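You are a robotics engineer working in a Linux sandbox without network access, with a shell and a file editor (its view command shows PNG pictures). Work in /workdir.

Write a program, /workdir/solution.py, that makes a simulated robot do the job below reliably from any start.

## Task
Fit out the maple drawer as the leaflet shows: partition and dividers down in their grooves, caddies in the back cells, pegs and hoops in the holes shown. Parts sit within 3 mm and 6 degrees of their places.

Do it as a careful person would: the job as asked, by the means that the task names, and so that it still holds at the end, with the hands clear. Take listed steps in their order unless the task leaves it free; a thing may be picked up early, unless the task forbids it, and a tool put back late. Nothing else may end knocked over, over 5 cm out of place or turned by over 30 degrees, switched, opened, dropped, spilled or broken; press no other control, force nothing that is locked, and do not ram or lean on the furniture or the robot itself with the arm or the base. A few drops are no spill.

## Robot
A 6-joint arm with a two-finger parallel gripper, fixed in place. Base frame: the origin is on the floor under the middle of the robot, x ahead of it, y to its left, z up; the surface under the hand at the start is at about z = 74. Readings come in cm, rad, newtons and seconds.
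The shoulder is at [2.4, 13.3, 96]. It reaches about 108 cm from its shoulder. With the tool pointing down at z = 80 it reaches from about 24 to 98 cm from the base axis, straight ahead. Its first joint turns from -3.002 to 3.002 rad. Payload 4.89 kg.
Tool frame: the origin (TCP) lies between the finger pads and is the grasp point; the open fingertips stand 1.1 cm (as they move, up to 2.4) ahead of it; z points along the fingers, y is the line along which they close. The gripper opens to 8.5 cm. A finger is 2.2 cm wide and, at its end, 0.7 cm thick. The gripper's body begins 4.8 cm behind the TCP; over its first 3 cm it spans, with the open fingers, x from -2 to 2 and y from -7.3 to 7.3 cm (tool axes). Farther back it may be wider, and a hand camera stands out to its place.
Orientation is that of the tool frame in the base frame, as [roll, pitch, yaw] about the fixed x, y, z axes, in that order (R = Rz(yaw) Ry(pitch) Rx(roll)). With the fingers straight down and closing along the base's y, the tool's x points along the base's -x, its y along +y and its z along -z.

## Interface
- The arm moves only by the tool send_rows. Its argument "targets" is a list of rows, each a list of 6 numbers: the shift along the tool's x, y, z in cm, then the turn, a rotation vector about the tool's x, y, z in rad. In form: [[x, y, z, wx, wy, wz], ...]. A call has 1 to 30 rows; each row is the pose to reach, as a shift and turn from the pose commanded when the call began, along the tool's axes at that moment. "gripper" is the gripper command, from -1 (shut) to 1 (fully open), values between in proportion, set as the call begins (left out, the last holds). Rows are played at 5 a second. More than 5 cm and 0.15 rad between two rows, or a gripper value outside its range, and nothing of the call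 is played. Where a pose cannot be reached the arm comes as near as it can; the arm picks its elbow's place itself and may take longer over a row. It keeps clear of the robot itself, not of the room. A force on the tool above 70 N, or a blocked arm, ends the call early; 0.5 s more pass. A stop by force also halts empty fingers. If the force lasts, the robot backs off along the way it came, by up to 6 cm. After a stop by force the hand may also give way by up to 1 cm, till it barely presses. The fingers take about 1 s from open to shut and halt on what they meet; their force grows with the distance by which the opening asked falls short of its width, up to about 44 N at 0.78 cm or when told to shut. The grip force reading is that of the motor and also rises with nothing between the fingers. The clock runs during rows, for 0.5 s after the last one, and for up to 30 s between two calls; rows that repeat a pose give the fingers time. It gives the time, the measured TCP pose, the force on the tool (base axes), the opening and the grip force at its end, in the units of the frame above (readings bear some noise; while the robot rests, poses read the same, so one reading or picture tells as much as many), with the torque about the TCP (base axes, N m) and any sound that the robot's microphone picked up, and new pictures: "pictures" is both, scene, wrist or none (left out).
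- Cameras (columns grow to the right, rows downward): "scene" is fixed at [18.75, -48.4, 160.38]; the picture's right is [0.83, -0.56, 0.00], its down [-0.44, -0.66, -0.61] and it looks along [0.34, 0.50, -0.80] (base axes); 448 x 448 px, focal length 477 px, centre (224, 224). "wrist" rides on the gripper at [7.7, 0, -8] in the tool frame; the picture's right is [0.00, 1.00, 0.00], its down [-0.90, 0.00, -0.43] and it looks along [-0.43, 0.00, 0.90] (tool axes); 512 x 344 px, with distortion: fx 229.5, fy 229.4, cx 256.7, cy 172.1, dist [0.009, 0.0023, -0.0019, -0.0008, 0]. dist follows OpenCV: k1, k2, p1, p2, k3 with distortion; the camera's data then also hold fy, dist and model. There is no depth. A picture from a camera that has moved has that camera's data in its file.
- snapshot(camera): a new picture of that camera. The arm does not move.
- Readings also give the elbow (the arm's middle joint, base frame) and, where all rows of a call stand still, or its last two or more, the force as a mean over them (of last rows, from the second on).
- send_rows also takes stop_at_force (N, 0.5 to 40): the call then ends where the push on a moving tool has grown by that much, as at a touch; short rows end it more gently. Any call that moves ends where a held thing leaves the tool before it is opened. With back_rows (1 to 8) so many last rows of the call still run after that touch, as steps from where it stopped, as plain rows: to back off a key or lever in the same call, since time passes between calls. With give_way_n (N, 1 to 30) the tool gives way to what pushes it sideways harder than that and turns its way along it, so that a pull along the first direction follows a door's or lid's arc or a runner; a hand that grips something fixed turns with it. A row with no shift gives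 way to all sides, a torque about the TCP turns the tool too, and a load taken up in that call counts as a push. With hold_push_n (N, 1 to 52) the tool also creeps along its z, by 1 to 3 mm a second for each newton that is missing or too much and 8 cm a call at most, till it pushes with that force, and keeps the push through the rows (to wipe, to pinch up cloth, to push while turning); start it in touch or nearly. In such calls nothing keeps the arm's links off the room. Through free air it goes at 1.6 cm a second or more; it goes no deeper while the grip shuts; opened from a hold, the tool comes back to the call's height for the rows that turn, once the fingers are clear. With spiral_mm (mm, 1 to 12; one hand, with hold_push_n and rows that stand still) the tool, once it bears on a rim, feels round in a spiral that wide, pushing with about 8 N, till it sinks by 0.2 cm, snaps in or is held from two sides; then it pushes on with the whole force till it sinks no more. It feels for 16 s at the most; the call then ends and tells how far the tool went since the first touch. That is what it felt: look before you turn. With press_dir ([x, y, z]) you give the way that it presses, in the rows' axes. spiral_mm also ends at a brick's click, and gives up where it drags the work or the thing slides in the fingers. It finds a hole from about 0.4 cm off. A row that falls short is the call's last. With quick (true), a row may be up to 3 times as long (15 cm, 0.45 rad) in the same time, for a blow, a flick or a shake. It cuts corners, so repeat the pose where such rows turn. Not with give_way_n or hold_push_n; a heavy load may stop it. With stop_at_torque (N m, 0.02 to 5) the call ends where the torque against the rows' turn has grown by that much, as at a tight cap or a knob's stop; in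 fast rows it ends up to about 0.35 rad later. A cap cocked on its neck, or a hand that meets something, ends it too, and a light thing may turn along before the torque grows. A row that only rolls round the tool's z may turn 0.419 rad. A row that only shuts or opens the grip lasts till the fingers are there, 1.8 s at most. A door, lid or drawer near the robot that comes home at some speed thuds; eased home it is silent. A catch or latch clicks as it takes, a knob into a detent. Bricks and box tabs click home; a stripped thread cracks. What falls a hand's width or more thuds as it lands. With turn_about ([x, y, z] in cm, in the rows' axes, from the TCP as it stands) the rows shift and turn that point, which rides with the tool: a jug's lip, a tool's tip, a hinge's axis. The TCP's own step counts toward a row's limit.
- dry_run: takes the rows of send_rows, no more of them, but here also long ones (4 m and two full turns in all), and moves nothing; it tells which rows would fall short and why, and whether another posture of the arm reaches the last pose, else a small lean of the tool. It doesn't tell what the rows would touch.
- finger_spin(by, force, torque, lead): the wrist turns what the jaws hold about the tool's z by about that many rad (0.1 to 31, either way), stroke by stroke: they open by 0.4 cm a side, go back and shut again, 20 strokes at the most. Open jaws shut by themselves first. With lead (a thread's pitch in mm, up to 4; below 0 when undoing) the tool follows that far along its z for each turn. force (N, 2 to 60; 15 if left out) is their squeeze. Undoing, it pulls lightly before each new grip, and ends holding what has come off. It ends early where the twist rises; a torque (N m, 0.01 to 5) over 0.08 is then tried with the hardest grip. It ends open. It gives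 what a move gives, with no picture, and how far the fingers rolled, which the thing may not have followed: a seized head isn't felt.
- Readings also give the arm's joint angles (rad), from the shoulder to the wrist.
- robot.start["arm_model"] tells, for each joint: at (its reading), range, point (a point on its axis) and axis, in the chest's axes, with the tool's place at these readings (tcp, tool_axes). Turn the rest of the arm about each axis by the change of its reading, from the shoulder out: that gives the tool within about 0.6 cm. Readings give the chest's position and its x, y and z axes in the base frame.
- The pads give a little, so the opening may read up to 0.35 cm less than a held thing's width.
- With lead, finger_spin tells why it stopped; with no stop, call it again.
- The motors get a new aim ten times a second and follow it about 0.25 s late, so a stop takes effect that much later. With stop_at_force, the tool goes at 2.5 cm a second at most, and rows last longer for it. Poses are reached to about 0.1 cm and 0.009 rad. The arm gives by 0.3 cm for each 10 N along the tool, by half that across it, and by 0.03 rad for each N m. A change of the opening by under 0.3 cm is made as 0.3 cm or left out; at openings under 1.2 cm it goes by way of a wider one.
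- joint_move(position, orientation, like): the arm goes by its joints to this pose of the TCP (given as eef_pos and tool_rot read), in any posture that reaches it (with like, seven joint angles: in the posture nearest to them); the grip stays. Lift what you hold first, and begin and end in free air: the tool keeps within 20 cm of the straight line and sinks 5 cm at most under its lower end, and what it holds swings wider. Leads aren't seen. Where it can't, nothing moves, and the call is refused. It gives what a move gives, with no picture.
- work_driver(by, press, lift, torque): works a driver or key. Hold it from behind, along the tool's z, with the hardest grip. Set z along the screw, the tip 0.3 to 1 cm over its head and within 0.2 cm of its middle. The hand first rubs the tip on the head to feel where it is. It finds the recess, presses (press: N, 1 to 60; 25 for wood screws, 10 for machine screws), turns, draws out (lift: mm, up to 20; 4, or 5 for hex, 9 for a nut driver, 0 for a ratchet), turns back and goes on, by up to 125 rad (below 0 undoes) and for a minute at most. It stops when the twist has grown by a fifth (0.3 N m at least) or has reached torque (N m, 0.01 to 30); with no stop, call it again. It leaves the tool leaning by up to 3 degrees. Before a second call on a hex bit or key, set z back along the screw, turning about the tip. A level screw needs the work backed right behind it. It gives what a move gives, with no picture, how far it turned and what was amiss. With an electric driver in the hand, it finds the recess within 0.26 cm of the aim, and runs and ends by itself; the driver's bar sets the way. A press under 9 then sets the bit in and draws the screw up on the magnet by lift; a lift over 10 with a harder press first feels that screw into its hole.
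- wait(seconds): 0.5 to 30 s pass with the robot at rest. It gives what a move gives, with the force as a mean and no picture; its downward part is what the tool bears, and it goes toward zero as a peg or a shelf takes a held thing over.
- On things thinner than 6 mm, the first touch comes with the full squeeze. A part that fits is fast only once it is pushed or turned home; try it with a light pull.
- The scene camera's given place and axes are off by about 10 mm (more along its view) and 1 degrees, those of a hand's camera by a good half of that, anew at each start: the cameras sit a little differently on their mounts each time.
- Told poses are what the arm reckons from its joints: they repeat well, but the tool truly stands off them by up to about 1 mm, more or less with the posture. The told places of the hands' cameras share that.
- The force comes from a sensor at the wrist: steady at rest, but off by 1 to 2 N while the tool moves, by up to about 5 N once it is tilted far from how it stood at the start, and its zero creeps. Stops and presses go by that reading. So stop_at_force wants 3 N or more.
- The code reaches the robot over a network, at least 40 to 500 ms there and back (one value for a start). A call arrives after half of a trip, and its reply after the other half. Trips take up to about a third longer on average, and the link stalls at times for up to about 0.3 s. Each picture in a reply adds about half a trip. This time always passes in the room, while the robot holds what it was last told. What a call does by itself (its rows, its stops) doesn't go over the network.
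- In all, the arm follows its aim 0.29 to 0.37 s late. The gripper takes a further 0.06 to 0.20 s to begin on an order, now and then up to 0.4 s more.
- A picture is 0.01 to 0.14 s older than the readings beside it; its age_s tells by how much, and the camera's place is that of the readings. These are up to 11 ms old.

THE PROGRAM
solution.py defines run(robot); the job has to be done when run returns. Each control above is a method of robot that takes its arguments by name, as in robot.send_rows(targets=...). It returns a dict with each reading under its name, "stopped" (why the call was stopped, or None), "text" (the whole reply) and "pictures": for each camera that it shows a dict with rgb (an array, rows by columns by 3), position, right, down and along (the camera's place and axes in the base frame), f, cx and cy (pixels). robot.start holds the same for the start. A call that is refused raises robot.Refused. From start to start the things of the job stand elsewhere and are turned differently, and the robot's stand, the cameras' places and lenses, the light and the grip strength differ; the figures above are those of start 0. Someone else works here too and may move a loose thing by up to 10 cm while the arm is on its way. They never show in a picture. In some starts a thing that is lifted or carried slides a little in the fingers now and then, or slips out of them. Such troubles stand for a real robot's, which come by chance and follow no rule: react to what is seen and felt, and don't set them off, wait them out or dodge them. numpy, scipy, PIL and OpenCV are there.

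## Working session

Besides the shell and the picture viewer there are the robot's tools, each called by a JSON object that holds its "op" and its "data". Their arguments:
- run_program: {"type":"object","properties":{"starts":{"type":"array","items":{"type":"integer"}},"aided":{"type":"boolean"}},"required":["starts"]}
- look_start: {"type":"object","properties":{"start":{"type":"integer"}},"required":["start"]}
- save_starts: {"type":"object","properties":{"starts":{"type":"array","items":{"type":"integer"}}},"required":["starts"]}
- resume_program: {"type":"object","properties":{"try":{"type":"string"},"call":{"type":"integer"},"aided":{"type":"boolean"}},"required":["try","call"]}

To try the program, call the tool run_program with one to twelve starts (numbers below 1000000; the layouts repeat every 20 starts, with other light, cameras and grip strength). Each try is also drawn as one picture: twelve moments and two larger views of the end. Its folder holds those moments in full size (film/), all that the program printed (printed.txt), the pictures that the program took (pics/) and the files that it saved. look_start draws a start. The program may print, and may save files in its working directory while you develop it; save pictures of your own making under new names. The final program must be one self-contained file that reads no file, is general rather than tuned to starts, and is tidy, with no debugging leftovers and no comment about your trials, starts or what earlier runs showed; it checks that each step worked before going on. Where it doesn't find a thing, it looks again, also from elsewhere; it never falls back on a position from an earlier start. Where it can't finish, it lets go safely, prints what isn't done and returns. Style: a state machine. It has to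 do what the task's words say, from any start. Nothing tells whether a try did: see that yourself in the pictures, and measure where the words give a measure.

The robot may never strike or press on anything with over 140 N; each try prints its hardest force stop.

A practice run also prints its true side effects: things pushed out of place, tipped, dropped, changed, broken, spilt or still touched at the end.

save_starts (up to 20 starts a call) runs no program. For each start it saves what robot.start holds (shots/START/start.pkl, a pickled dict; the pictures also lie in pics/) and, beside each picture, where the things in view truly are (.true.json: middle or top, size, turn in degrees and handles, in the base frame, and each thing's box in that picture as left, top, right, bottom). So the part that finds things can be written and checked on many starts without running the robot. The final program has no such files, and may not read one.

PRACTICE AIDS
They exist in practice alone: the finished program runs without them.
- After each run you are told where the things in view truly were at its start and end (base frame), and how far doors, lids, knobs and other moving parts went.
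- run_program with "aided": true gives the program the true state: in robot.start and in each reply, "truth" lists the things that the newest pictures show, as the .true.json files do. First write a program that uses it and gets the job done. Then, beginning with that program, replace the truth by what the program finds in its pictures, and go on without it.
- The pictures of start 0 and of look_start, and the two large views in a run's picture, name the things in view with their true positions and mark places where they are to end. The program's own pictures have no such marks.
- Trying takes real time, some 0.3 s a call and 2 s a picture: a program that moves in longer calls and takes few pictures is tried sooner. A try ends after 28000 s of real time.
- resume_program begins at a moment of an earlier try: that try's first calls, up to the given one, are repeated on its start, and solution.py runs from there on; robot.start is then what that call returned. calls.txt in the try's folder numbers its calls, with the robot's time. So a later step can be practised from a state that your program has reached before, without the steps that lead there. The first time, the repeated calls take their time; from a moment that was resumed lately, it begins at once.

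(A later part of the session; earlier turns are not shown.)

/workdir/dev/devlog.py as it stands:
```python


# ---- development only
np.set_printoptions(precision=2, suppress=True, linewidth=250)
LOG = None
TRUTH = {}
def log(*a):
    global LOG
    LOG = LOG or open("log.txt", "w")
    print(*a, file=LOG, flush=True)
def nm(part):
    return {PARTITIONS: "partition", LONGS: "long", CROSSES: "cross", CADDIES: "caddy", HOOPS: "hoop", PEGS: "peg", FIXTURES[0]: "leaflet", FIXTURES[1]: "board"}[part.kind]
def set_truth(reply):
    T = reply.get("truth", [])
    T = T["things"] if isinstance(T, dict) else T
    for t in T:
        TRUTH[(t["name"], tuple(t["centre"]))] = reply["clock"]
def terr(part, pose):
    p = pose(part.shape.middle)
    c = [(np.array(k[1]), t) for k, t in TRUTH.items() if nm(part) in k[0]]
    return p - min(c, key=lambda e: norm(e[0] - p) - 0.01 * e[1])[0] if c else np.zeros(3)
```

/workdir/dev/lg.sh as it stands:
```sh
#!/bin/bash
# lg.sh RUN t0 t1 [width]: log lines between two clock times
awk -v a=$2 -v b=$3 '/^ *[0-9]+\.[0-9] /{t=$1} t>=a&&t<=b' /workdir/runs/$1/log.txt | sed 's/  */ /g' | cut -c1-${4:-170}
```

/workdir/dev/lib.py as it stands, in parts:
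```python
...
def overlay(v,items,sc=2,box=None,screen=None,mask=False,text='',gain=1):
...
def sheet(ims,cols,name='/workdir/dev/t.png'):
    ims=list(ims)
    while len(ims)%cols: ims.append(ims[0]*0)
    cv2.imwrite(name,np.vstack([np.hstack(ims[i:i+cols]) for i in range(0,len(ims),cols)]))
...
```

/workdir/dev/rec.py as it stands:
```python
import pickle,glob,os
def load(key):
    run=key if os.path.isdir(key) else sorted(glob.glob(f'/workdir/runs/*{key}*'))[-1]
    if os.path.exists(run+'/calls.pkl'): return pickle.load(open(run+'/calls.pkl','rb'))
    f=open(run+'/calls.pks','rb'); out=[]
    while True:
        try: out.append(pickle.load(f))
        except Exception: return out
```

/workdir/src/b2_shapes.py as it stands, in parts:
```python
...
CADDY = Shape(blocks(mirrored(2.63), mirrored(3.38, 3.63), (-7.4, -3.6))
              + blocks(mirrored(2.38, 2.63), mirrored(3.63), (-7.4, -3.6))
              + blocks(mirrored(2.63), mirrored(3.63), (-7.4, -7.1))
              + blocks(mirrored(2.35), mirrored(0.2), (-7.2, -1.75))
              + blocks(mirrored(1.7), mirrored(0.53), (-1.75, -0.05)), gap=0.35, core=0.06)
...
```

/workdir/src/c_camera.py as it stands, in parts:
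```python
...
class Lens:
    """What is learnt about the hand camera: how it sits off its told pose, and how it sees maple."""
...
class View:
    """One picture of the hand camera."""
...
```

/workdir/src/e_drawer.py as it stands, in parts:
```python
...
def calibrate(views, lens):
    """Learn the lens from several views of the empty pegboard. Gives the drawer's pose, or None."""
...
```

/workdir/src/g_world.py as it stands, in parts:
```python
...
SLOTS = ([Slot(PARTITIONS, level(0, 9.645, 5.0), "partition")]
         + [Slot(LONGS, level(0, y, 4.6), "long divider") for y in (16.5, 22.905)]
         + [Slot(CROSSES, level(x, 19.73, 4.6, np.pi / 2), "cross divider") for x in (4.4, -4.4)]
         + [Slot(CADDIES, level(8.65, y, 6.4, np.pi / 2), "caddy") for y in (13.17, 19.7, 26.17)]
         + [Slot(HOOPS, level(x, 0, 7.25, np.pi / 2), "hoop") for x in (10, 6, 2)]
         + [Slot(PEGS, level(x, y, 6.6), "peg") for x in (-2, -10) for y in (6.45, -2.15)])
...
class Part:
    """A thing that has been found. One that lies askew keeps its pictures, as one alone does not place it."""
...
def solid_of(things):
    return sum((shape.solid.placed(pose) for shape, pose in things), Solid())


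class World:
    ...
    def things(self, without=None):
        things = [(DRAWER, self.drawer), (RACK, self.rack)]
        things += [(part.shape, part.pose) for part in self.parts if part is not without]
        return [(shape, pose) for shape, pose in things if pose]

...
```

```bash
cd /workdir; cat > dev/vw.py <<'EOF'
from lib import *
import functools
@functools.lru_cache(None)
def views(run):
    C=load(run); lens=Lens(); Vs=[]; last=C[0][2]
    for i,(n,k,r,t) in enumerate(C):
        if n=='send_rows' and 'clock' in r: last=r
        if n=='snapshot' and 'wrist' in r['pictures']:
            v=View({**last,**r},lens); v.i,v.tag,v.t,v.truth=i,t,r['clock'],r.get('truth'); Vs.append(v)
    D=calibrate([v for v in Vs if v.tag=='survey'],lens)
    return Vs,D
def at(run,t):
    Vs,D=views(run); return min(Vs,key=lambda v:abs(v.t-t))
def filled(D,n=15):
    W=World(); W.drawer=D
    for s in SLOTS[:n]:
        p=Part(s.kind,D@s.pose); p.slot=s; W.parts.append(p)
    return W
EOF
python - <<'EOF'
import sys; sys.path[:0]=['/workdir/dev']
from vw import *
Vs,D=views('013_start64'); W=filled(D)
ins=[v for v in Vs if v.tag=='inspect']
rel=at('013_start64',316)
ims=[overlay(v,[(CADDY,p.pose) for p in W.parts[5:8]],sc=2,screen=solid_of(W.things()[:6]),gain=1.5) for v in ins[:3]+[rel]]
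ims=[cv2.resize(i,None,fx=.75,fy=.75,interpolation=cv2.INTER_AREA) for i in ims]
sheet(ims,2)
EOF
```

```text
Traceback (most recent call last):
  File "<stdin>", line 3, in <module>
  File "/workdir/dev/vw.py", line 9, in views
    v=View({**last,**r},lens); v.i,v.tag,v.t,v.truth=i,t,r['clock'],r.get('truth'); Vs.append(v)
                                                         ~^^^^^^^^^
KeyError: 'clock'
```

View /workdir/dev/t.png

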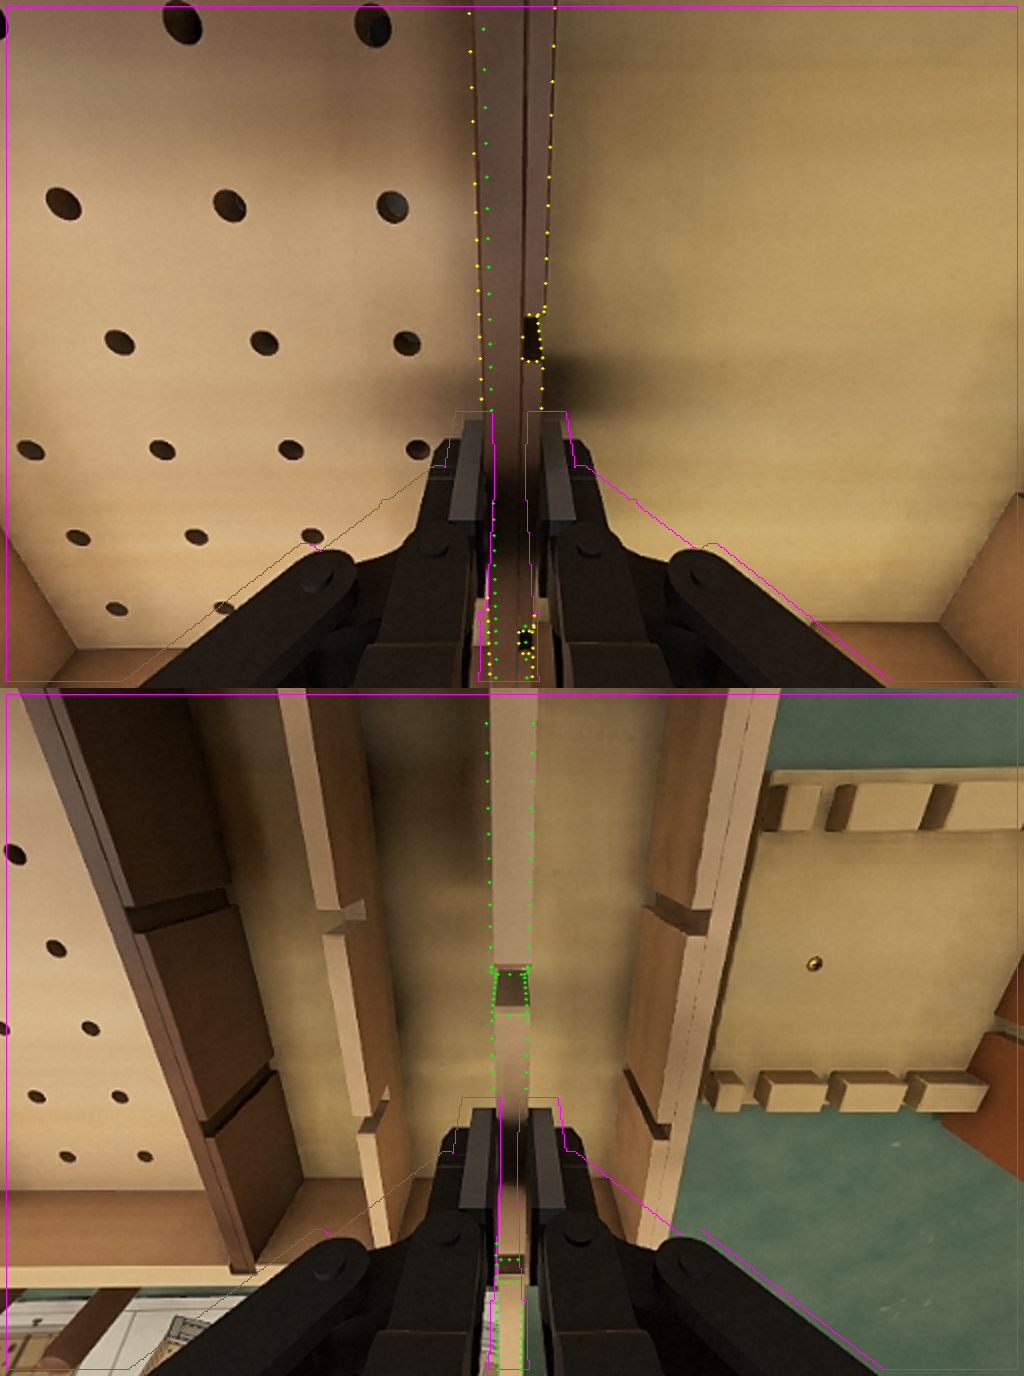

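```bash
cd /workdir; sed -i "s/i,t,r\['clock'\],r.get/i,t,last['clock'],r.get/" dev/vw.py; python - <<'EOF'
import sys; sys.path[:0]=['/workdir/dev']
from vw import *
Vs,D=views('013_start64'); W=filled(D)
ins=[v for v in Vs if v.tag=='inspect']
rel=at('013_start64',316.9)
ims=[overlay(v,[(CADDY,p.pose) for p in W.parts[5:8]],sc=2,screen=solid_of(W.things()[:6]),gain=1.5) for v in ins[:3]+[rel]]
ims=[cv2.resize(i,None,fx=.85,fy=.85,interpolation=cv2.INTER_AREA) for i in ims]
sheet(ims,2)
EOF
```

```text
(no output)
```

View /workdir/dev/t.png

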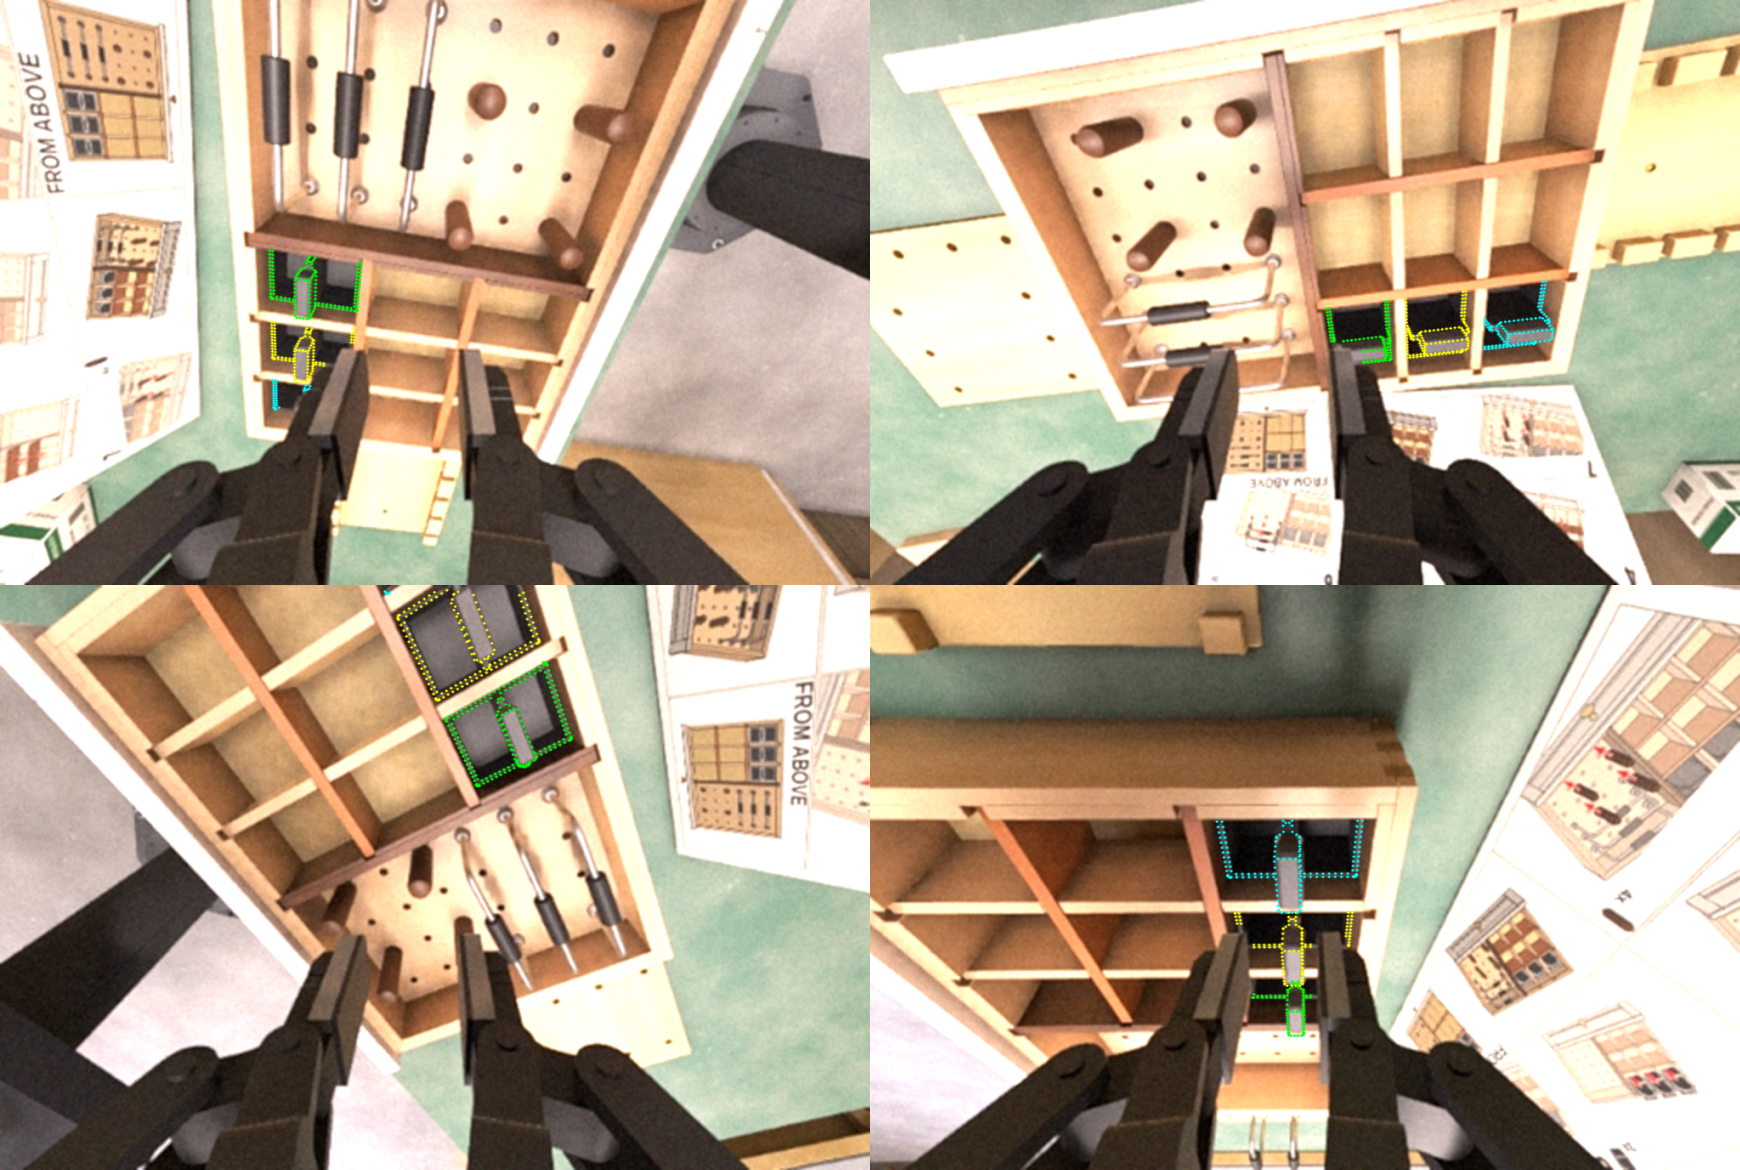

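```bash
cd /workdir; cat > dev/s1.py <<'EOF'
import sys,re,glob,collections,numpy as np
pat=sys.argv[1]
D=collections.defaultdict(list)
for f in sorted(glob.glob(f'/workdir/runs/{pat}*/log.txt')):
    st=''
    for l in open(f):
        m=re.match(r' *(\d+\.\d) (\w+)',l)
        if m: st=m[2]; continue
        m=re.match(r' *track (\w+) sup (\S+) n (\d+)',l)
        if m and st in('approach','grasp','release','centre'): D[m[1],st].append(float(m[2]))
        m=re.match(r' *held (\w+) (\S+) \[.*?\] (\S+) \[.*?\] (\S+)',l)
        if m: D[m[1],'held'].append(max(float(m[2]),float(m[3]),float(m[4])))
for k,v in sorted(D.items()):
    v=np.sort(v); print('%-10s%-9s'%k,len(v),'low',' '.join('%.2f'%x for x in v[:9]),'med %.2f'%np.median(v))
EOF
python dev/s1.py 013
```

```text
caddy     approach  31 low 0.03 0.62 0.64 0.65 0.65 0.66 0.67 0.67 0.67 med 0.69
caddy     grasp     30 low 0.67 0.69 0.69 0.69 0.69 0.70 0.70 0.70 0.71 med 0.73
caddy     held      61 low 0.56 0.57 0.61 0.61 0.62 0.62 0.62 0.62 0.63 med 0.69
caddy     release   30 low 0.45 0.45 0.49 0.51 0.52 0.52 0.52 0.52 0.54 med 0.56
cross     approach  23 low 0.59 0.68 0.82 0.83 0.85 0.86 0.86 0.87 0.87 med 0.89
cross     grasp     23 low 0.62 0.67 0.70 0.71 0.73 0.73 0.73 0.74 0.77 med 0.85
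cross     held      59 low 0.47 0.48 0.48 0.49 0.58 0.63 0.64 0.64 0.66 med 0.74
cross     release   21 low 0.77 0.80 0.82 0.83 0.84 0.85 0.85 0.86 0.86 med 0.87
hoop      approach  25 low 0.54 0.57 0.59 0.61 0.62 0.63 0.63 0.64 0.64 med 0.66
hoop      grasp     25 low 0.65 0.67 0.68 0.69 0.71 0.71 0.73 0.76 0.77 med 0.82
hoop      held      51 low 0.57 0.60 0.62 0.67 0.68 0.69 0.69 0.70 0.70 med 0.76
hoop      release   25 low 0.43 0.53 0.55 0.56 0.56 0.57 0.58 0.59 0.59 med 0.60
long      approach  24 low 0.73 0.77 0.78 0.81 0.83 0.84 0.85 0.86 0.86 med 0.88
long      centre    24 low 0.58 0.68 0.71 0.73 0.74 0.74 0.75 0.75 0.75 med 0.79
long      grasp     24 low 0.55 0.61 0.62 0.62 0.64 0.73 0.73 0.74 0.75 med 0.80
long      held      54 low 0.50 0.58 0.59 0.62 0.62 0.63 0.63 0.63 0.65 med 0.71
long      release   24 low 0.79 0.79 0.80 0.80 0.82 0.84 0.85 0.86 0.87 med 0.88
partition approach  15 low 0.14 0.47 0.54 0.76 0.79 0.81 0.83 0.83 0.83 med 0.83
partition centre    14 low 0.34 0.55 0.59 0.68 0.71 0.72 0.76 0.78 0.78 med 0.77
partition grasp     13 low 0.65 0.73 0.77 0.80 0.82 0.82 0.83 0.84 0.85 med 0.83
partition held      41 low 0.43 0.43 0.45 0.45 0.45 0.47 0.47 0.47 0.48 med 0.70
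partition release   12 low 0.53 0.60 0.66 0.66 0.71 0.74 0.77 0.81 0.82 med 0.76
peg       approach  36 low 0.61 0.68 0.71 0.73 0.73 0.74 0.76 0.76 0.77 med 0.79
peg       grasp     32 low 0.64 0.69 0.71 0.73 0.74 0.74 0.75 0.75 0.75 med 0.81
peg       held      71 low 0.49 0.49 0.54 0.54 0.54 0.54 0.54 0.56 0.56 med 0.65
peg       release   31 low 0.63 0.73 0.74 0.74 0.75 0.75 0.75 0.75 0.75 med 0.78
```

```bash
cd /workdir; dev/lg.sh 013_start66 195 380 150 | head -90
```

```text
 199.1 align cross divider [65.81 17.91 88.4 ] w 0.79
 held cross 0.68 [-0.01 -0.01 0. -3.84 -0. -7.06] 0.72 [-0.07 -0.04 -0.47 -4.62 0.03 -0.66] 0.75 [-0.09 -0.03 -0.39 -9.59 45.53 -4.48] err [0.04 0.14 
 drawer edges [-0.08 -0.05 -1.87] sup 0.83 n 174 [0] 
 off [-0.14 -0.12 -1.16] [-0.12 -5.21 -2.2 ]
 held cross 0.75 [-0.02 -0.01 -0. -4.07 0.04 0.77] 0.76 [-0.04 -0.02 -0.15 -4.92 0.11 1.62] 0.76 [-0.04 0.01 0.12 -7.53 79.29 -6.58] err [-0.07 0.06 -
 drawer edges [ 0.01 0.04 -0.78] sup 0.76 n 154 [0] 
 off [-0.01 0. -0.16] [-0.04 -7.94 -1.36]
 201.4 insert cross divider [65.68 17.79 87.26] w 0.79
 down 6.10 [0.04 0.05] [-0.1 -0.2 0.3] [0.02, -0.03, -0.02] stopped in row 4: the force on the tool changed by
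 searched 5.98 [-0. 0.07] [-0.4 2.3 0.6] [0.05, -0.03, -0.02] 
 down 5.73 [0.04 0.05] [-0.1 -0.5 0.1] [0.06, 0.0, -0.01] stopped in row 3: the force on the tool changed by
 searched 5.54 [-0. 0.05] [ 0.7 -0.3 0.8] [0.09, 0.0, -0.01] 
 down 4.46 [0.02 0.08] [1.1 0.4 1.7] [-0.07, 0.04, 0.05] stopped in row 5: the force on the tool changed by
 searched 4.45 [0.12 0.09] [1.1 1.5 5.3] [-0.19, 0.04, 0.05] 
 down 4.44 [0.12 0.1 ] [0.5 0.8 1.1] [-0.07, -0.02, 0.02] stopped in row 3: the force on the tool changed by
 searched 4.41 [0.06 0.16] [1.6 2.5 4.8] [0.04, -0.05, 0.03] 
 down 4.41 [0.04 0.11] [1.2 0.6 1.8] [0.13, 0.01, -0.02] stopped in row 3: the force on the tool changed by
 searched 4.41 [0.13 0.19] [1.9 4.2 4.9] [-0.08, 0.05, 0.06] 
 down 4.39 [0.09 0.13] [1.4 1.1 1.2] [0.06, 0.06, 0.0] stopped in row 3: the force on the tool changed by
 232.7 align cross divider [65.74 17.83 87.8 ] w 0.79
 held cross 0.54 [ 0.03 -0.01 -0. -4.08 0.05 -0.35] 0.56 [ 0.08 -0.02 0.31 -5.09 0.11 1.78] 0.63 [ -0.01 -0.02 0.27 -8.43 155.35 -0.97] err [0. 0.23 0
 drawer edges [ 0.04 -0.02 1.2 ] sup 0.82 n 164 [0] 
 off [-0.07 0.02 -0.4 ] [ -1.95 -11.01 1.62]
 held cross 0.55 [ 0.01 -0.01 -0. -1.72 0.04 0.69] 0.57 [ 0.03 -0.01 0.14 -1.86 0.09 1.96] 0.70 [ -0.03 0. 0.17 -3.21 146.48 -3.02] err [-0.05 0.12 -0
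 drawer edges [-0.02 -0.01 -0.27] sup 0.83 n 157 [0] 
 off [-0.01 0.11 0.16] [ 5.13 -7.91 3.34]
 235.0 insert cross divider [65.66 17.77 87.38] w 0.79
 down 5.54 [-0.03 -0.11] [-0.6 -1.8 -0.2] [-0.11, -0.05, 0.0] stopped in row 5: the force on the tool changed by
 searched 5.32 [-0.02 -0.04] [ 0.2 -0.4 0.3] [0.08, 0.04, -0.01] 
 down 3.94 [0.04 0. ] [ 0.4 -0.4 1.3] [0.21, 0.02, 0.0] stopped in row 6: the force on the tool changed by
 searched 3.93 [0.05 0.03] [0.1 1. 5.3] [0.15, -0.02, 0.01] 
 down 3.93 [0.06 0.02] [ 0.7 -0.4 1.2] [0.12, 0.02, 0.0] stopped in row 3: the force on the tool changed by
 searched 3.89 [0.09 0.09] [0.7 3. 5.4] [-0.09, 0.04, 0.03] 
 down 3.88 [0.09 0.09] [0.8 0.8 1.9] [-0.1, 0.02, 0.01] stopped in row 3: the force on the tool changed by
 searched 3.87 [0.09 0.1 ] [0.5 3.4 5. ] [-0.06, -0.02, 0.04] 
 down 3.87 [0.06 0.05] [0.2 1.2 1.9] [-0.01, -0.05, 0.02] stopped in row 3: the force on the tool changed by
 261.5 align cross divider [65.71 17.9 88.24] w 0.79
 held cross 0.56 [-0.02 0. 0. -1.07 -0.08 -3.04] 0.57 [ 0.03 0.02 0.32 -0.85 -0.04 -4.7 ] 0.70 [ -0.08 0.02 0.1 -1.56 145.01 -7.56] err [-0.02 0.23 -0
 drawer edges [-0. 0.01 -0.1 ] sup 0.83 n 167 [0] 
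 off [-0.05 0.02 -0.38] [ 2.18 -3.75 -1.49]
 held cross 0.57 [ 0. 0. -0. -0.31 0.04 1.16] 0.57 [ 0. -0. 0. -0.42 0.05 1.91] 0.69 [ -0.1 0.03 0.11 0.39 143.66 -5.24] err [ 0.04 0.18 -0.11]
 drawer edges [-0.02 -0.01 -0.52] sup 0.79 n 163 [0] 
 off [-0.01 0.05 0.03] [ 2.19 -4.17 -0.1 ]
 263.9 insert cross divider [65.66 17.86 87.84] w 0.79
 down 3.58 [ 0.06 -0.05] [ 0. -0.9 1.1] [0.17, -0.02, 0.01] stopped in row 9: the force on the tool changed by
 searched 3.57 [ 0.08 -0.02] [1.1 0.7 5.9] [0.07, 0.1, 0.04] 
 down 3.56 [ 0.09 -0.01] [ 1. -0.1 2.1] [0.02, 0.05, 0.03] stopped in row 2: the force on the tool changed by
 searched 3.53 [0.07 0.07] [1. 1.8 5.3] [0.0, 0.07, 0.0] 
 down 3.54 [0.04 0.02] [1.4 0.9 1.7] [0.0, 0.06, 0.0] stopped in row 3: the force on the tool changed by
 searched 3.50 [0.08 0.07] [1.1 3.7 5.5] [-0.1, -0.03, 0.06] 
 down 3.53 [0.05 0.02] [0.3 1.6 1.9] [-0.11, -0.08, 0.03] stopped in row 3: the force on the tool changed by
 285.8 align cross divider [65.71 17.83 88.51] w 0.79
 held cross 0.56 [-0.02 0. 0. -0.82 -0.01 0.79] 0.57 [-0.01 0.01 0.02 -0.79 -0.03 -0.58] 0.69 [ -0.12 0.03 -0.01 -0.43 140.89 -4.95] err [-0.02 0.16 -
 drawer edges [0.01 0.03 0.21] sup 0.82 n 172 [0] 
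 off [-0.05 0.1 -0.62] [ 5.19 -0.98 -2.48]
 held cross 0.67 [ 0. 0.01 -0. -0.55 0.01 -0.12] 0.69 [-0.01 -0. -0.13 -0.71 0.01 1.19] 0.76 [ -0.11 0.02 0.01 -0.59 146.34 -4.95] err [ 0.04 0.17 -0.
 drawer edges [ 0.02 -0.02 0.17] sup 0.82 n 162 [0] 
 off [ 0.02 -0.01 -0.12] [-3.83 -1.62 7.88]
 held cross 0.68 [ 0.02 -0. -0. -0.37 0.07 1.33] 0.69 [ 0.05 0.01 0.21 -0.18 0.07 0.23] 0.76 [ -0.08 0.02 0.04 0.05 145.9 -5.25] err [ 0.02 0.13 -0.31
 drawer edges [-0.02 -0.01 -0.45] sup 0.81 n 161 [0] 
 off [0.02 0.02 0.23] [-3.77 -1.82 -1.34]
 296.0 insert cross divider [65.66 17.91 87.74] w 0.79
 down 3.44 [0.02 0.04] [0.4 0. 0.9] [0.05, 0.02, 0.01] stopped in row 9: the force on the tool changed by
 searched 3.44 [0.02 0.03] [0.2 1.8 5.3] [-0.14, 0.0, 0.01] 
 down 3.44 [0.03 0.03] [0.5 0.4 1.4] [-0.07, 0.01, 0.03] stopped in row 2: the force on the tool changed by
 searched 3.42 [0.05 0.08] [0.2 2.7 5.3] [-0.07, 0.01, 0.01] 
 down 3.42 [0.06 0.08] [0.4 0.1 1.7] [-0.02, -0.01, 0.03] stopped in row 3: the force on the tool changed by
 searched 3.40 [0.02 0.1 ] [1. 2.4 5.1] [-0.02, -0.13, 0.06] 
 down 3.42 [0.02 0.04] [0.5 1.1 1.9] [0.03, -0.1, 0.0] stopped in row 3: the force on the tool changed by
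 318.0 align cross divider [65.63 17.87 88.65] w 0.79
 held cross 0.57 [-0.01 0. -0. -0.59 -0.01 0.94] 0.58 [ 0.06 0.02 0.51 -0.16 0.07 0.17] 0.57 [ -0.15 -0. -0.67 1.05 -386.24 7.44] err [-0.02 0.03 -0. 
 drawer edges [0.01 0.01 0.74] sup 0.82 n 176 [0] 
 off [ 0.05 0.13 -0.17] [-3.71 -1.98 -0.42]
 held cross 0.55 [ 0.02 -0.01 -0. -0.07 0.03 -0.39] 0.63 [ 0.06 0.01 0.32 0.16 0.05 -1.46] 0.66 [ -0.2 0.02 2.19 -0.68 147.32 -1.2 ] err [-0.03 0.06 -
 drawer edges [-0. -0. -0.17] sup 0.84 n 172 [0] 
 off [0.09 0.06 0.37] [ 3.4 4.14 -2.06]
 held cross 0.64 [ 0. -0. -0. 0.46 -0.03 -1.12] 0.64 [ 0.04 0.01 0.28 0.98 -0.01 -1.45] 0.64 [ -0.25 0.01 2.12 -0.7 144.98 1.04] err [ 0.05 0.04 -0.35
 drawer edges [ 0.02 -0.02 0.03] sup 0.84 n 176 [0] 
 off [0.03 0.07 0.27] [ 3.43 5.11 -3.49]
 322.8 insert cross divider [65.67 18.01 88.81] w 0.79
 down 2.29 [ 0.03 -0.05] [0.5 0.3 1.4] [-0.02, 0.06, 0.03] stopped in row 11: the force on the tool changed b
 searched 2.29 [ 0.04 -0.05] [ 0.6 -1.7 5.1] [-0.04, 0.04, 0.03] 
 down 2.29 [ 0.04 -0.05] [0.4 0.1 1.4] [-0.01, 0.01, 0.03] stopped in row 2: the force on the tool changed by
 searched 2.29 [ 0.06 -0.05] [ 0.4 -1.2 5.2] [-0.16, 0.09, 0.06] 
 down 2.29 [ 0.06 -0.05] [0.5 0.6 1.2] [-0.16, 0.02, 0.04] stopped in row 3: the force on the tool changed by
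 searched 2.29 [ 0.05 -0.04] [1.3 0. 5.3] [-0.11, -0.04, 0.05] 
 down 2.29 [ 0.05 -0.04] [0.2 0.2 1.7] [-0.14, -0.06, 0.04] stopped in row 3: the force on the tool changed by
 345.5 align cross divider [65.65 18.09 89.74] w 0.79
 held cross 0.64 [-0.03 -0. 0. -0.24 -0.05 0.07] 0.64 [-0.06 -0.01 -0.2 -0.07 -0.09 -0.43] 0.63 [ 0.03 0. 0.27 -0.49 -7.22 -0.65] err [0.01 0.19 0.08]
 drawer edges [-0.03 0.02 -0.48] sup 0.81 n 199 [0] 
```

```bash
cd /workdir; python - <<'EOF'
import sys; sys.path[:0]=['/workdir/dev']
from vw import *
Vs,D=views('013_start66'); W=filled(D,3); print(D.p,D.yaw)
ims=[]
for v in Vs:
    if 180<v.t<265:
        print(v.t,v.tag,v.tool.p,[(t['name'][:5],t['centre'],t['yaw'],t['tilt']) for t in v.truth if 'cross' in t['name'] or 'long' in t['name'] or 'parti' in t['name']])
sel=[at('013_start66',t) for t in (192,199.1,201.4,232.7)]
sheet([overlay(v,[],sc=1.6,text=str(v.t)) for v in sel],2)
EOF
dev/lg.sh 013_start66 60 199 150 | grep -v "find\|drawer edges"
```

```text
[61.23 -0.54 76.22] -0.007932247148743125
181.6 release [61.44 22.38 88.32] [('groov', [61.4, 9.0, 78.2], -1.0, 0), ('long ', [61.4, 15.9, 78.0], 0.0, 0), ('cross', [57.5, 48.7, 77.6], 0.0, 0), ('long ', [61.5, 22.3, 78.0], 0.0, 0), ('cross', [57.5, 52.9, 77.6], 0.0, 0)]
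185.6 approach [56.18 48.77 86.87] [('groov', [61.4, 9.0, 78.2], -1.0, 0), ('long ', [61.4, 15.9, 78.0], 0.0, 0), ('cross', [57.5, 48.7, 77.6], 0.0, 0), ('long ', [61.5, 22.3, 78.0], 0.0, 0), ('cross', [57.5, 52.9, 77.6], 0.0, 0)]
190.1 grasp [56.22 48.78 80.37] [('groov', [61.4, 9.0, 78.2], -1.0, 0), ('long ', [61.4, 15.9, 78.0], 0.0, 0), ('cross', [57.5, 48.7, 77.6], 0.0, 0), ('long ', [61.5, 22.3, 78.0], 0.0, 0), ('cross', [57.5, 52.9, 77.6], 0.0, 0)]
199.1 align [65.81 17.91 88.4 ] [('groov', [61.4, 9.0, 78.2], -1.0, 0), ('long ', [61.4, 15.9, 78.0], 0.0, 0), ('cross', [65.8, 19.1, 85.6], 90.0, 0), ('long ', [61.5, 22.3, 78.0], 0.0, 0), ('cross', [57.5, 52.9, 77.6], 0.0, 0)]
201.4 align [65.68 17.79 87.26] [('groov', [61.4, 9.0, 78.2], -1.0, 0), ('long ', [61.4, 15.9, 78.0], 0.0, 0), ('cross', [65.7, 19.0, 84.5], 90.0, 0), ('long ', [61.5, 22.3, 78.0], 0.0, 0), ('cross', [57.5, 52.9, 77.6], 0.0, 0)]
232.7 align [65.74 17.83 87.8 ] [('groov', [61.4, 9.0, 78.2], 0.0, 0), ('long ', [61.4, 15.9, 78.0], 0.0, 0), ('cross', [65.8, 18.9, 84.9], 89.0, 14), ('long ', [61.4, 22.3, 78.0], 0.0, 0), ('cross', [57.5, 52.9, 77.6], 0.0, 0)]
235.0 align [65.66 17.77 87.38] [('groov', [61.4, 9.0, 78.2], 0.0, 0), ('long ', [61.4, 15.9, 78.0], 0.0, 0), ('cross', [65.7, 18.8, 84.5], 89.0, 14), ('long ', [61.4, 22.3, 78.0], 0.0, 0), ('cross', [57.5, 52.9, 77.6], 0.0, 0)]
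261.5 align [65.71 17.9  88.24] [('groov', [61.4, 9.0, 78.2], 0.0, 0), ('long ', [61.4, 15.9, 78.0], 0.0, 0), ('cross', [65.8, 18.9, 85.4], 89.0, 14), ('long ', [61.4, 22.3, 78.0], 0.0, 0), ('cross', [57.5, 52.9, 77.6], 0.0, 0)]
263.9 align [65.66 17.86 87.84] [('groov', [61.4, 9.0, 78.2], 0.0, 0), ('long ', [61.4, 15.9, 78.0], 0.0, 0), ('cross', [65.7, 18.9, 85.0], 89.0, 14), ('long ', [61.4, 22.3, 78.0], 0.0, 0), ('cross', [57.5, 52.9, 77.6], 0.0, 0)]
 89.0 grasp partition [57.45 36.2 87.31] w 3.2
 at pick [0.02 0.01 0. 0.86 3.63 1.84] 
 track partition sup 0.89 n 105 step [ 0. -0.02 0. ] 0.002 err [-0.08 0.1 -0.05]
 closed 1.19 step [ 0.02 -0.01 0. 0. 0. 0. ]
 96.5 carry partition [57.43 36.2 80.73] w 1.19
 101.5 align partition [61.33 9.06 89.93] w 1.19
 held partition 0.64 [ 0.01 0.06 -0. 1.77 0.15 -3.65] 0.53 [ 0.06 0.06 -0.01 1.5 -0.06 -3.66] 0.62 [ 0.1 0.06 -0.17 2.86 36.24 -3.83] err [-0.01 0.12 
 off [-0.01 0. -1.83] [ 0.13 -6.04 -3.73]
 held partition 0.64 [ 0.01 -0.04 -0. 2.45 0.4 -0.94] 0.53 [-0.04 -0.07 2.11 0.78 -0.49 -3.66] 0.60 [ 0.11 -0.05 -0.2 3.57 34.9 -2.11] err [-0.03 0.11
 off [ 0.02 -0.01 0.04] [ 2.56 -6.47 1.2 ]
 105.7 insert partition [61.32 9.09 88.06] w 1.19
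 down -0.10 [ 0.05 -0.05] [ 0.2 -0.3 0.5] [0.01, -0.09, 0.05] stopped in row 16: the force on the tool changed b
 111.9 centre partition [61.43 9.05 81.1 ] w 1.19
 track partition sup 0.68 n 91 step [-0.01 -0.05 0.01] 0.004 err [-0.14 0.07 0.03]
 centre [-0.01 -0.05 0.01]
 111.9 release partition [61.43 9.05 81.1 ] w 1.19
 track partition sup 0.66 n 174 step [ 0.12 -0.01 0. ] 0.010 err [0.02 0.12 0.02]
 placed [ 0.12 -0.01 0. ] 0.00987574584558439
 116.6 choose partition [61.41 9.07 88.62] w 2.12
 116.6 approach long divider [61.41 9.07 88.62] w 2.12
 plan cost 0.27 grip [ 0. 0. -0.01] lean 0.00 open 2.8 roll 0.46
 track long sup 0.86 n 210 step [-0.03 0.06 0. ] 0.002 err [-0.07 0.12 -0.02]
 121.0 grasp long divider [57.41 40.37 86.86] w 2.74
 at pick [-0.03 -0.01 0.03 -2.57 4.08 3.4 ] 
 track long sup 0.55 n 166 step [-0.1 -0.01 -0. ] 0.002 err [-0.16 0.11 -0.03]
 closed 0.79 step [ 0.06 -0.03 0.03 -0. 0. 0. ]
 128.5 carry long divider [57.41 40.42 80.41] w 0.79
 133.3 align long divider [61.4 15.99 89.52] w 0.79
 held long 0.57 [ 0. 0.04 0. 0.42 -0.23 0.67] 0.60 [-0.04 0.05 0.12 1.07 0.21 -0.96] 0.65 [-0.08 0.06 0.17 2.4 -4. -0.92] err [-0.12 0.04 -0.13]
 off [-0.02 -0.06 -1.65] [1.68 0.37 3.93]
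 held long 0.57 [ 0.02 -0. 0. 0.34 0.33 -0.66] 0.57 [ 0. 0. 0.02 0.41 -0.04 -0.66] 0.63 [ -0.21 -0. -0.43 3.3 -273.32 6.34] err [-0.1 0.08 -0.19]
 off [-0.06 -0.03 0.01] [ 1.92 2.42 -1.52]
 141.2 insert long divider [61.41 15.93 87.88] w 0.79
 down -0.19 [-0.03 -0.03] [-0.1 -0.2 0.8] [0.0, -0.13, 0.0] stopped in row 16: the force on the tool changed b
 147.4 centre long divider [61.31 15.88 80.8 ] w 0.79
 147.4 release long divider [61.31 15.88 80.8 ] w 0.79
 track long sup 0.88 n 213 step [-0.09 -0.04 -0. ] 0.002 err [-0.14 0.05 0.02]
 placed [-0.09 -0.04 -0. ] 0.0022629984875635464
 151.9 choose long divider [61.29 15.89 88.3 ] w 1.84
 151.9 approach long divider [61.29 15.89 88.3 ] w 1.84
 plan cost 0.24 grip [ 0. 0. -0.01] lean 0.00 open 2.8 roll 0.51
 track long sup 0.89 n 214 step [-0.07 0.03 0. ] 0.001 err [-0.11 0.09 -0.01]
 156.1 grasp long divider [57.42 44.56 86.88] w 2.74
 at pick [-0. 0.05 0.02 1.66 -0.68 -0.8 ] 
 track long sup 0.61 n 171 step [-0.06 0.03 -0. ] 0.003 err [-0.16 0.11 -0.01]
 closed 0.79 step [ 0.06 0.08 0.02 0. -0. -0. ]
 163.4 carry long divider [57.4 44.53 80.4 ] w 0.79
 168.2 align long divider [61.49 22.45 89.55] w 0.79
 held long 0.58 [-0. 0.04 0. 1.36 0.18 -0.18] 0.63 [-0.03 0.04 0.05 1.49 -0.02 -0.22] 0.61 [-0.08 0.06 0.15 4.52 3.38 -0.7 ] err [-0.14 0.08 -0.01]
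 off [-0. -0.12 -1.77] [ 5.09 0.81 -1.71]
 held long 0.61 [ 0.04 -0.01 0. 0.11 -0.04 -0.89] 0.72 [-0. -0. 0.08 0.41 0.06 -0.62] 0.71 [ -0.17 -0. -0.55 -26.3 -267.76 3.91] err [-0.09 0.1 -0.18]
 off [-0.16 -0.04 0.1 ] [ 0.27 -4.2 0.76]
 170.6 insert long divider [61.55 22.36 87.77] w 0.79
 down -0.19 [0.04 0.04] [-0.1 0.2 1.3] [-0.03, -0.08, 0.0] stopped in row 16: the force on the tool changed b
 176.9 centre long divider [61.46 22.36 80.78] w 0.79
 track long sup 0.68 n 93 step [-0.01 0.05 0. ] 0.003 err [-0.14 0.1 0.02]
 centre [-0.01 0.05 0. ]
 176.9 release long divider [61.46 22.36 80.78] w 0.79
 track long sup 0.87 n 211 step [0. 0.04 0. ] 0.003 err [-0.12 0.13 0.02]
 placed [0. 0.04 0. ] 0.002656603964890655
 181.6 choose long divider [61.44 22.38 88.32] w 1.84
 181.6 approach cross divider [61.44 22.38 88.32] w 1.84
 plan cost 1.33 grip [ 1.3 0. -0.01] lean 0.00 open 2.8 roll 0.58
 track cross sup 0.85 n 182 step [ 0.02 0.05 -0. ] 0.001 err [-0.01 0.11 -0.02]
 185.6 grasp cross divider [56.18 48.77 86.87] w 2.74
 at pick [ 0.03 0.03 0. 0.22 -2.13 -1.05] 
 track cross sup 0.62 n 148 step [-0.01 0.02 -0. ] 0.003 err [-0.02 0.13 -0.03]
 closed 0.79 step [ 0.04 0.05 0. 0. -0. -0. ]
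 192.8 carry cross divider [56.22 48.78 80.37] w 0.79
```

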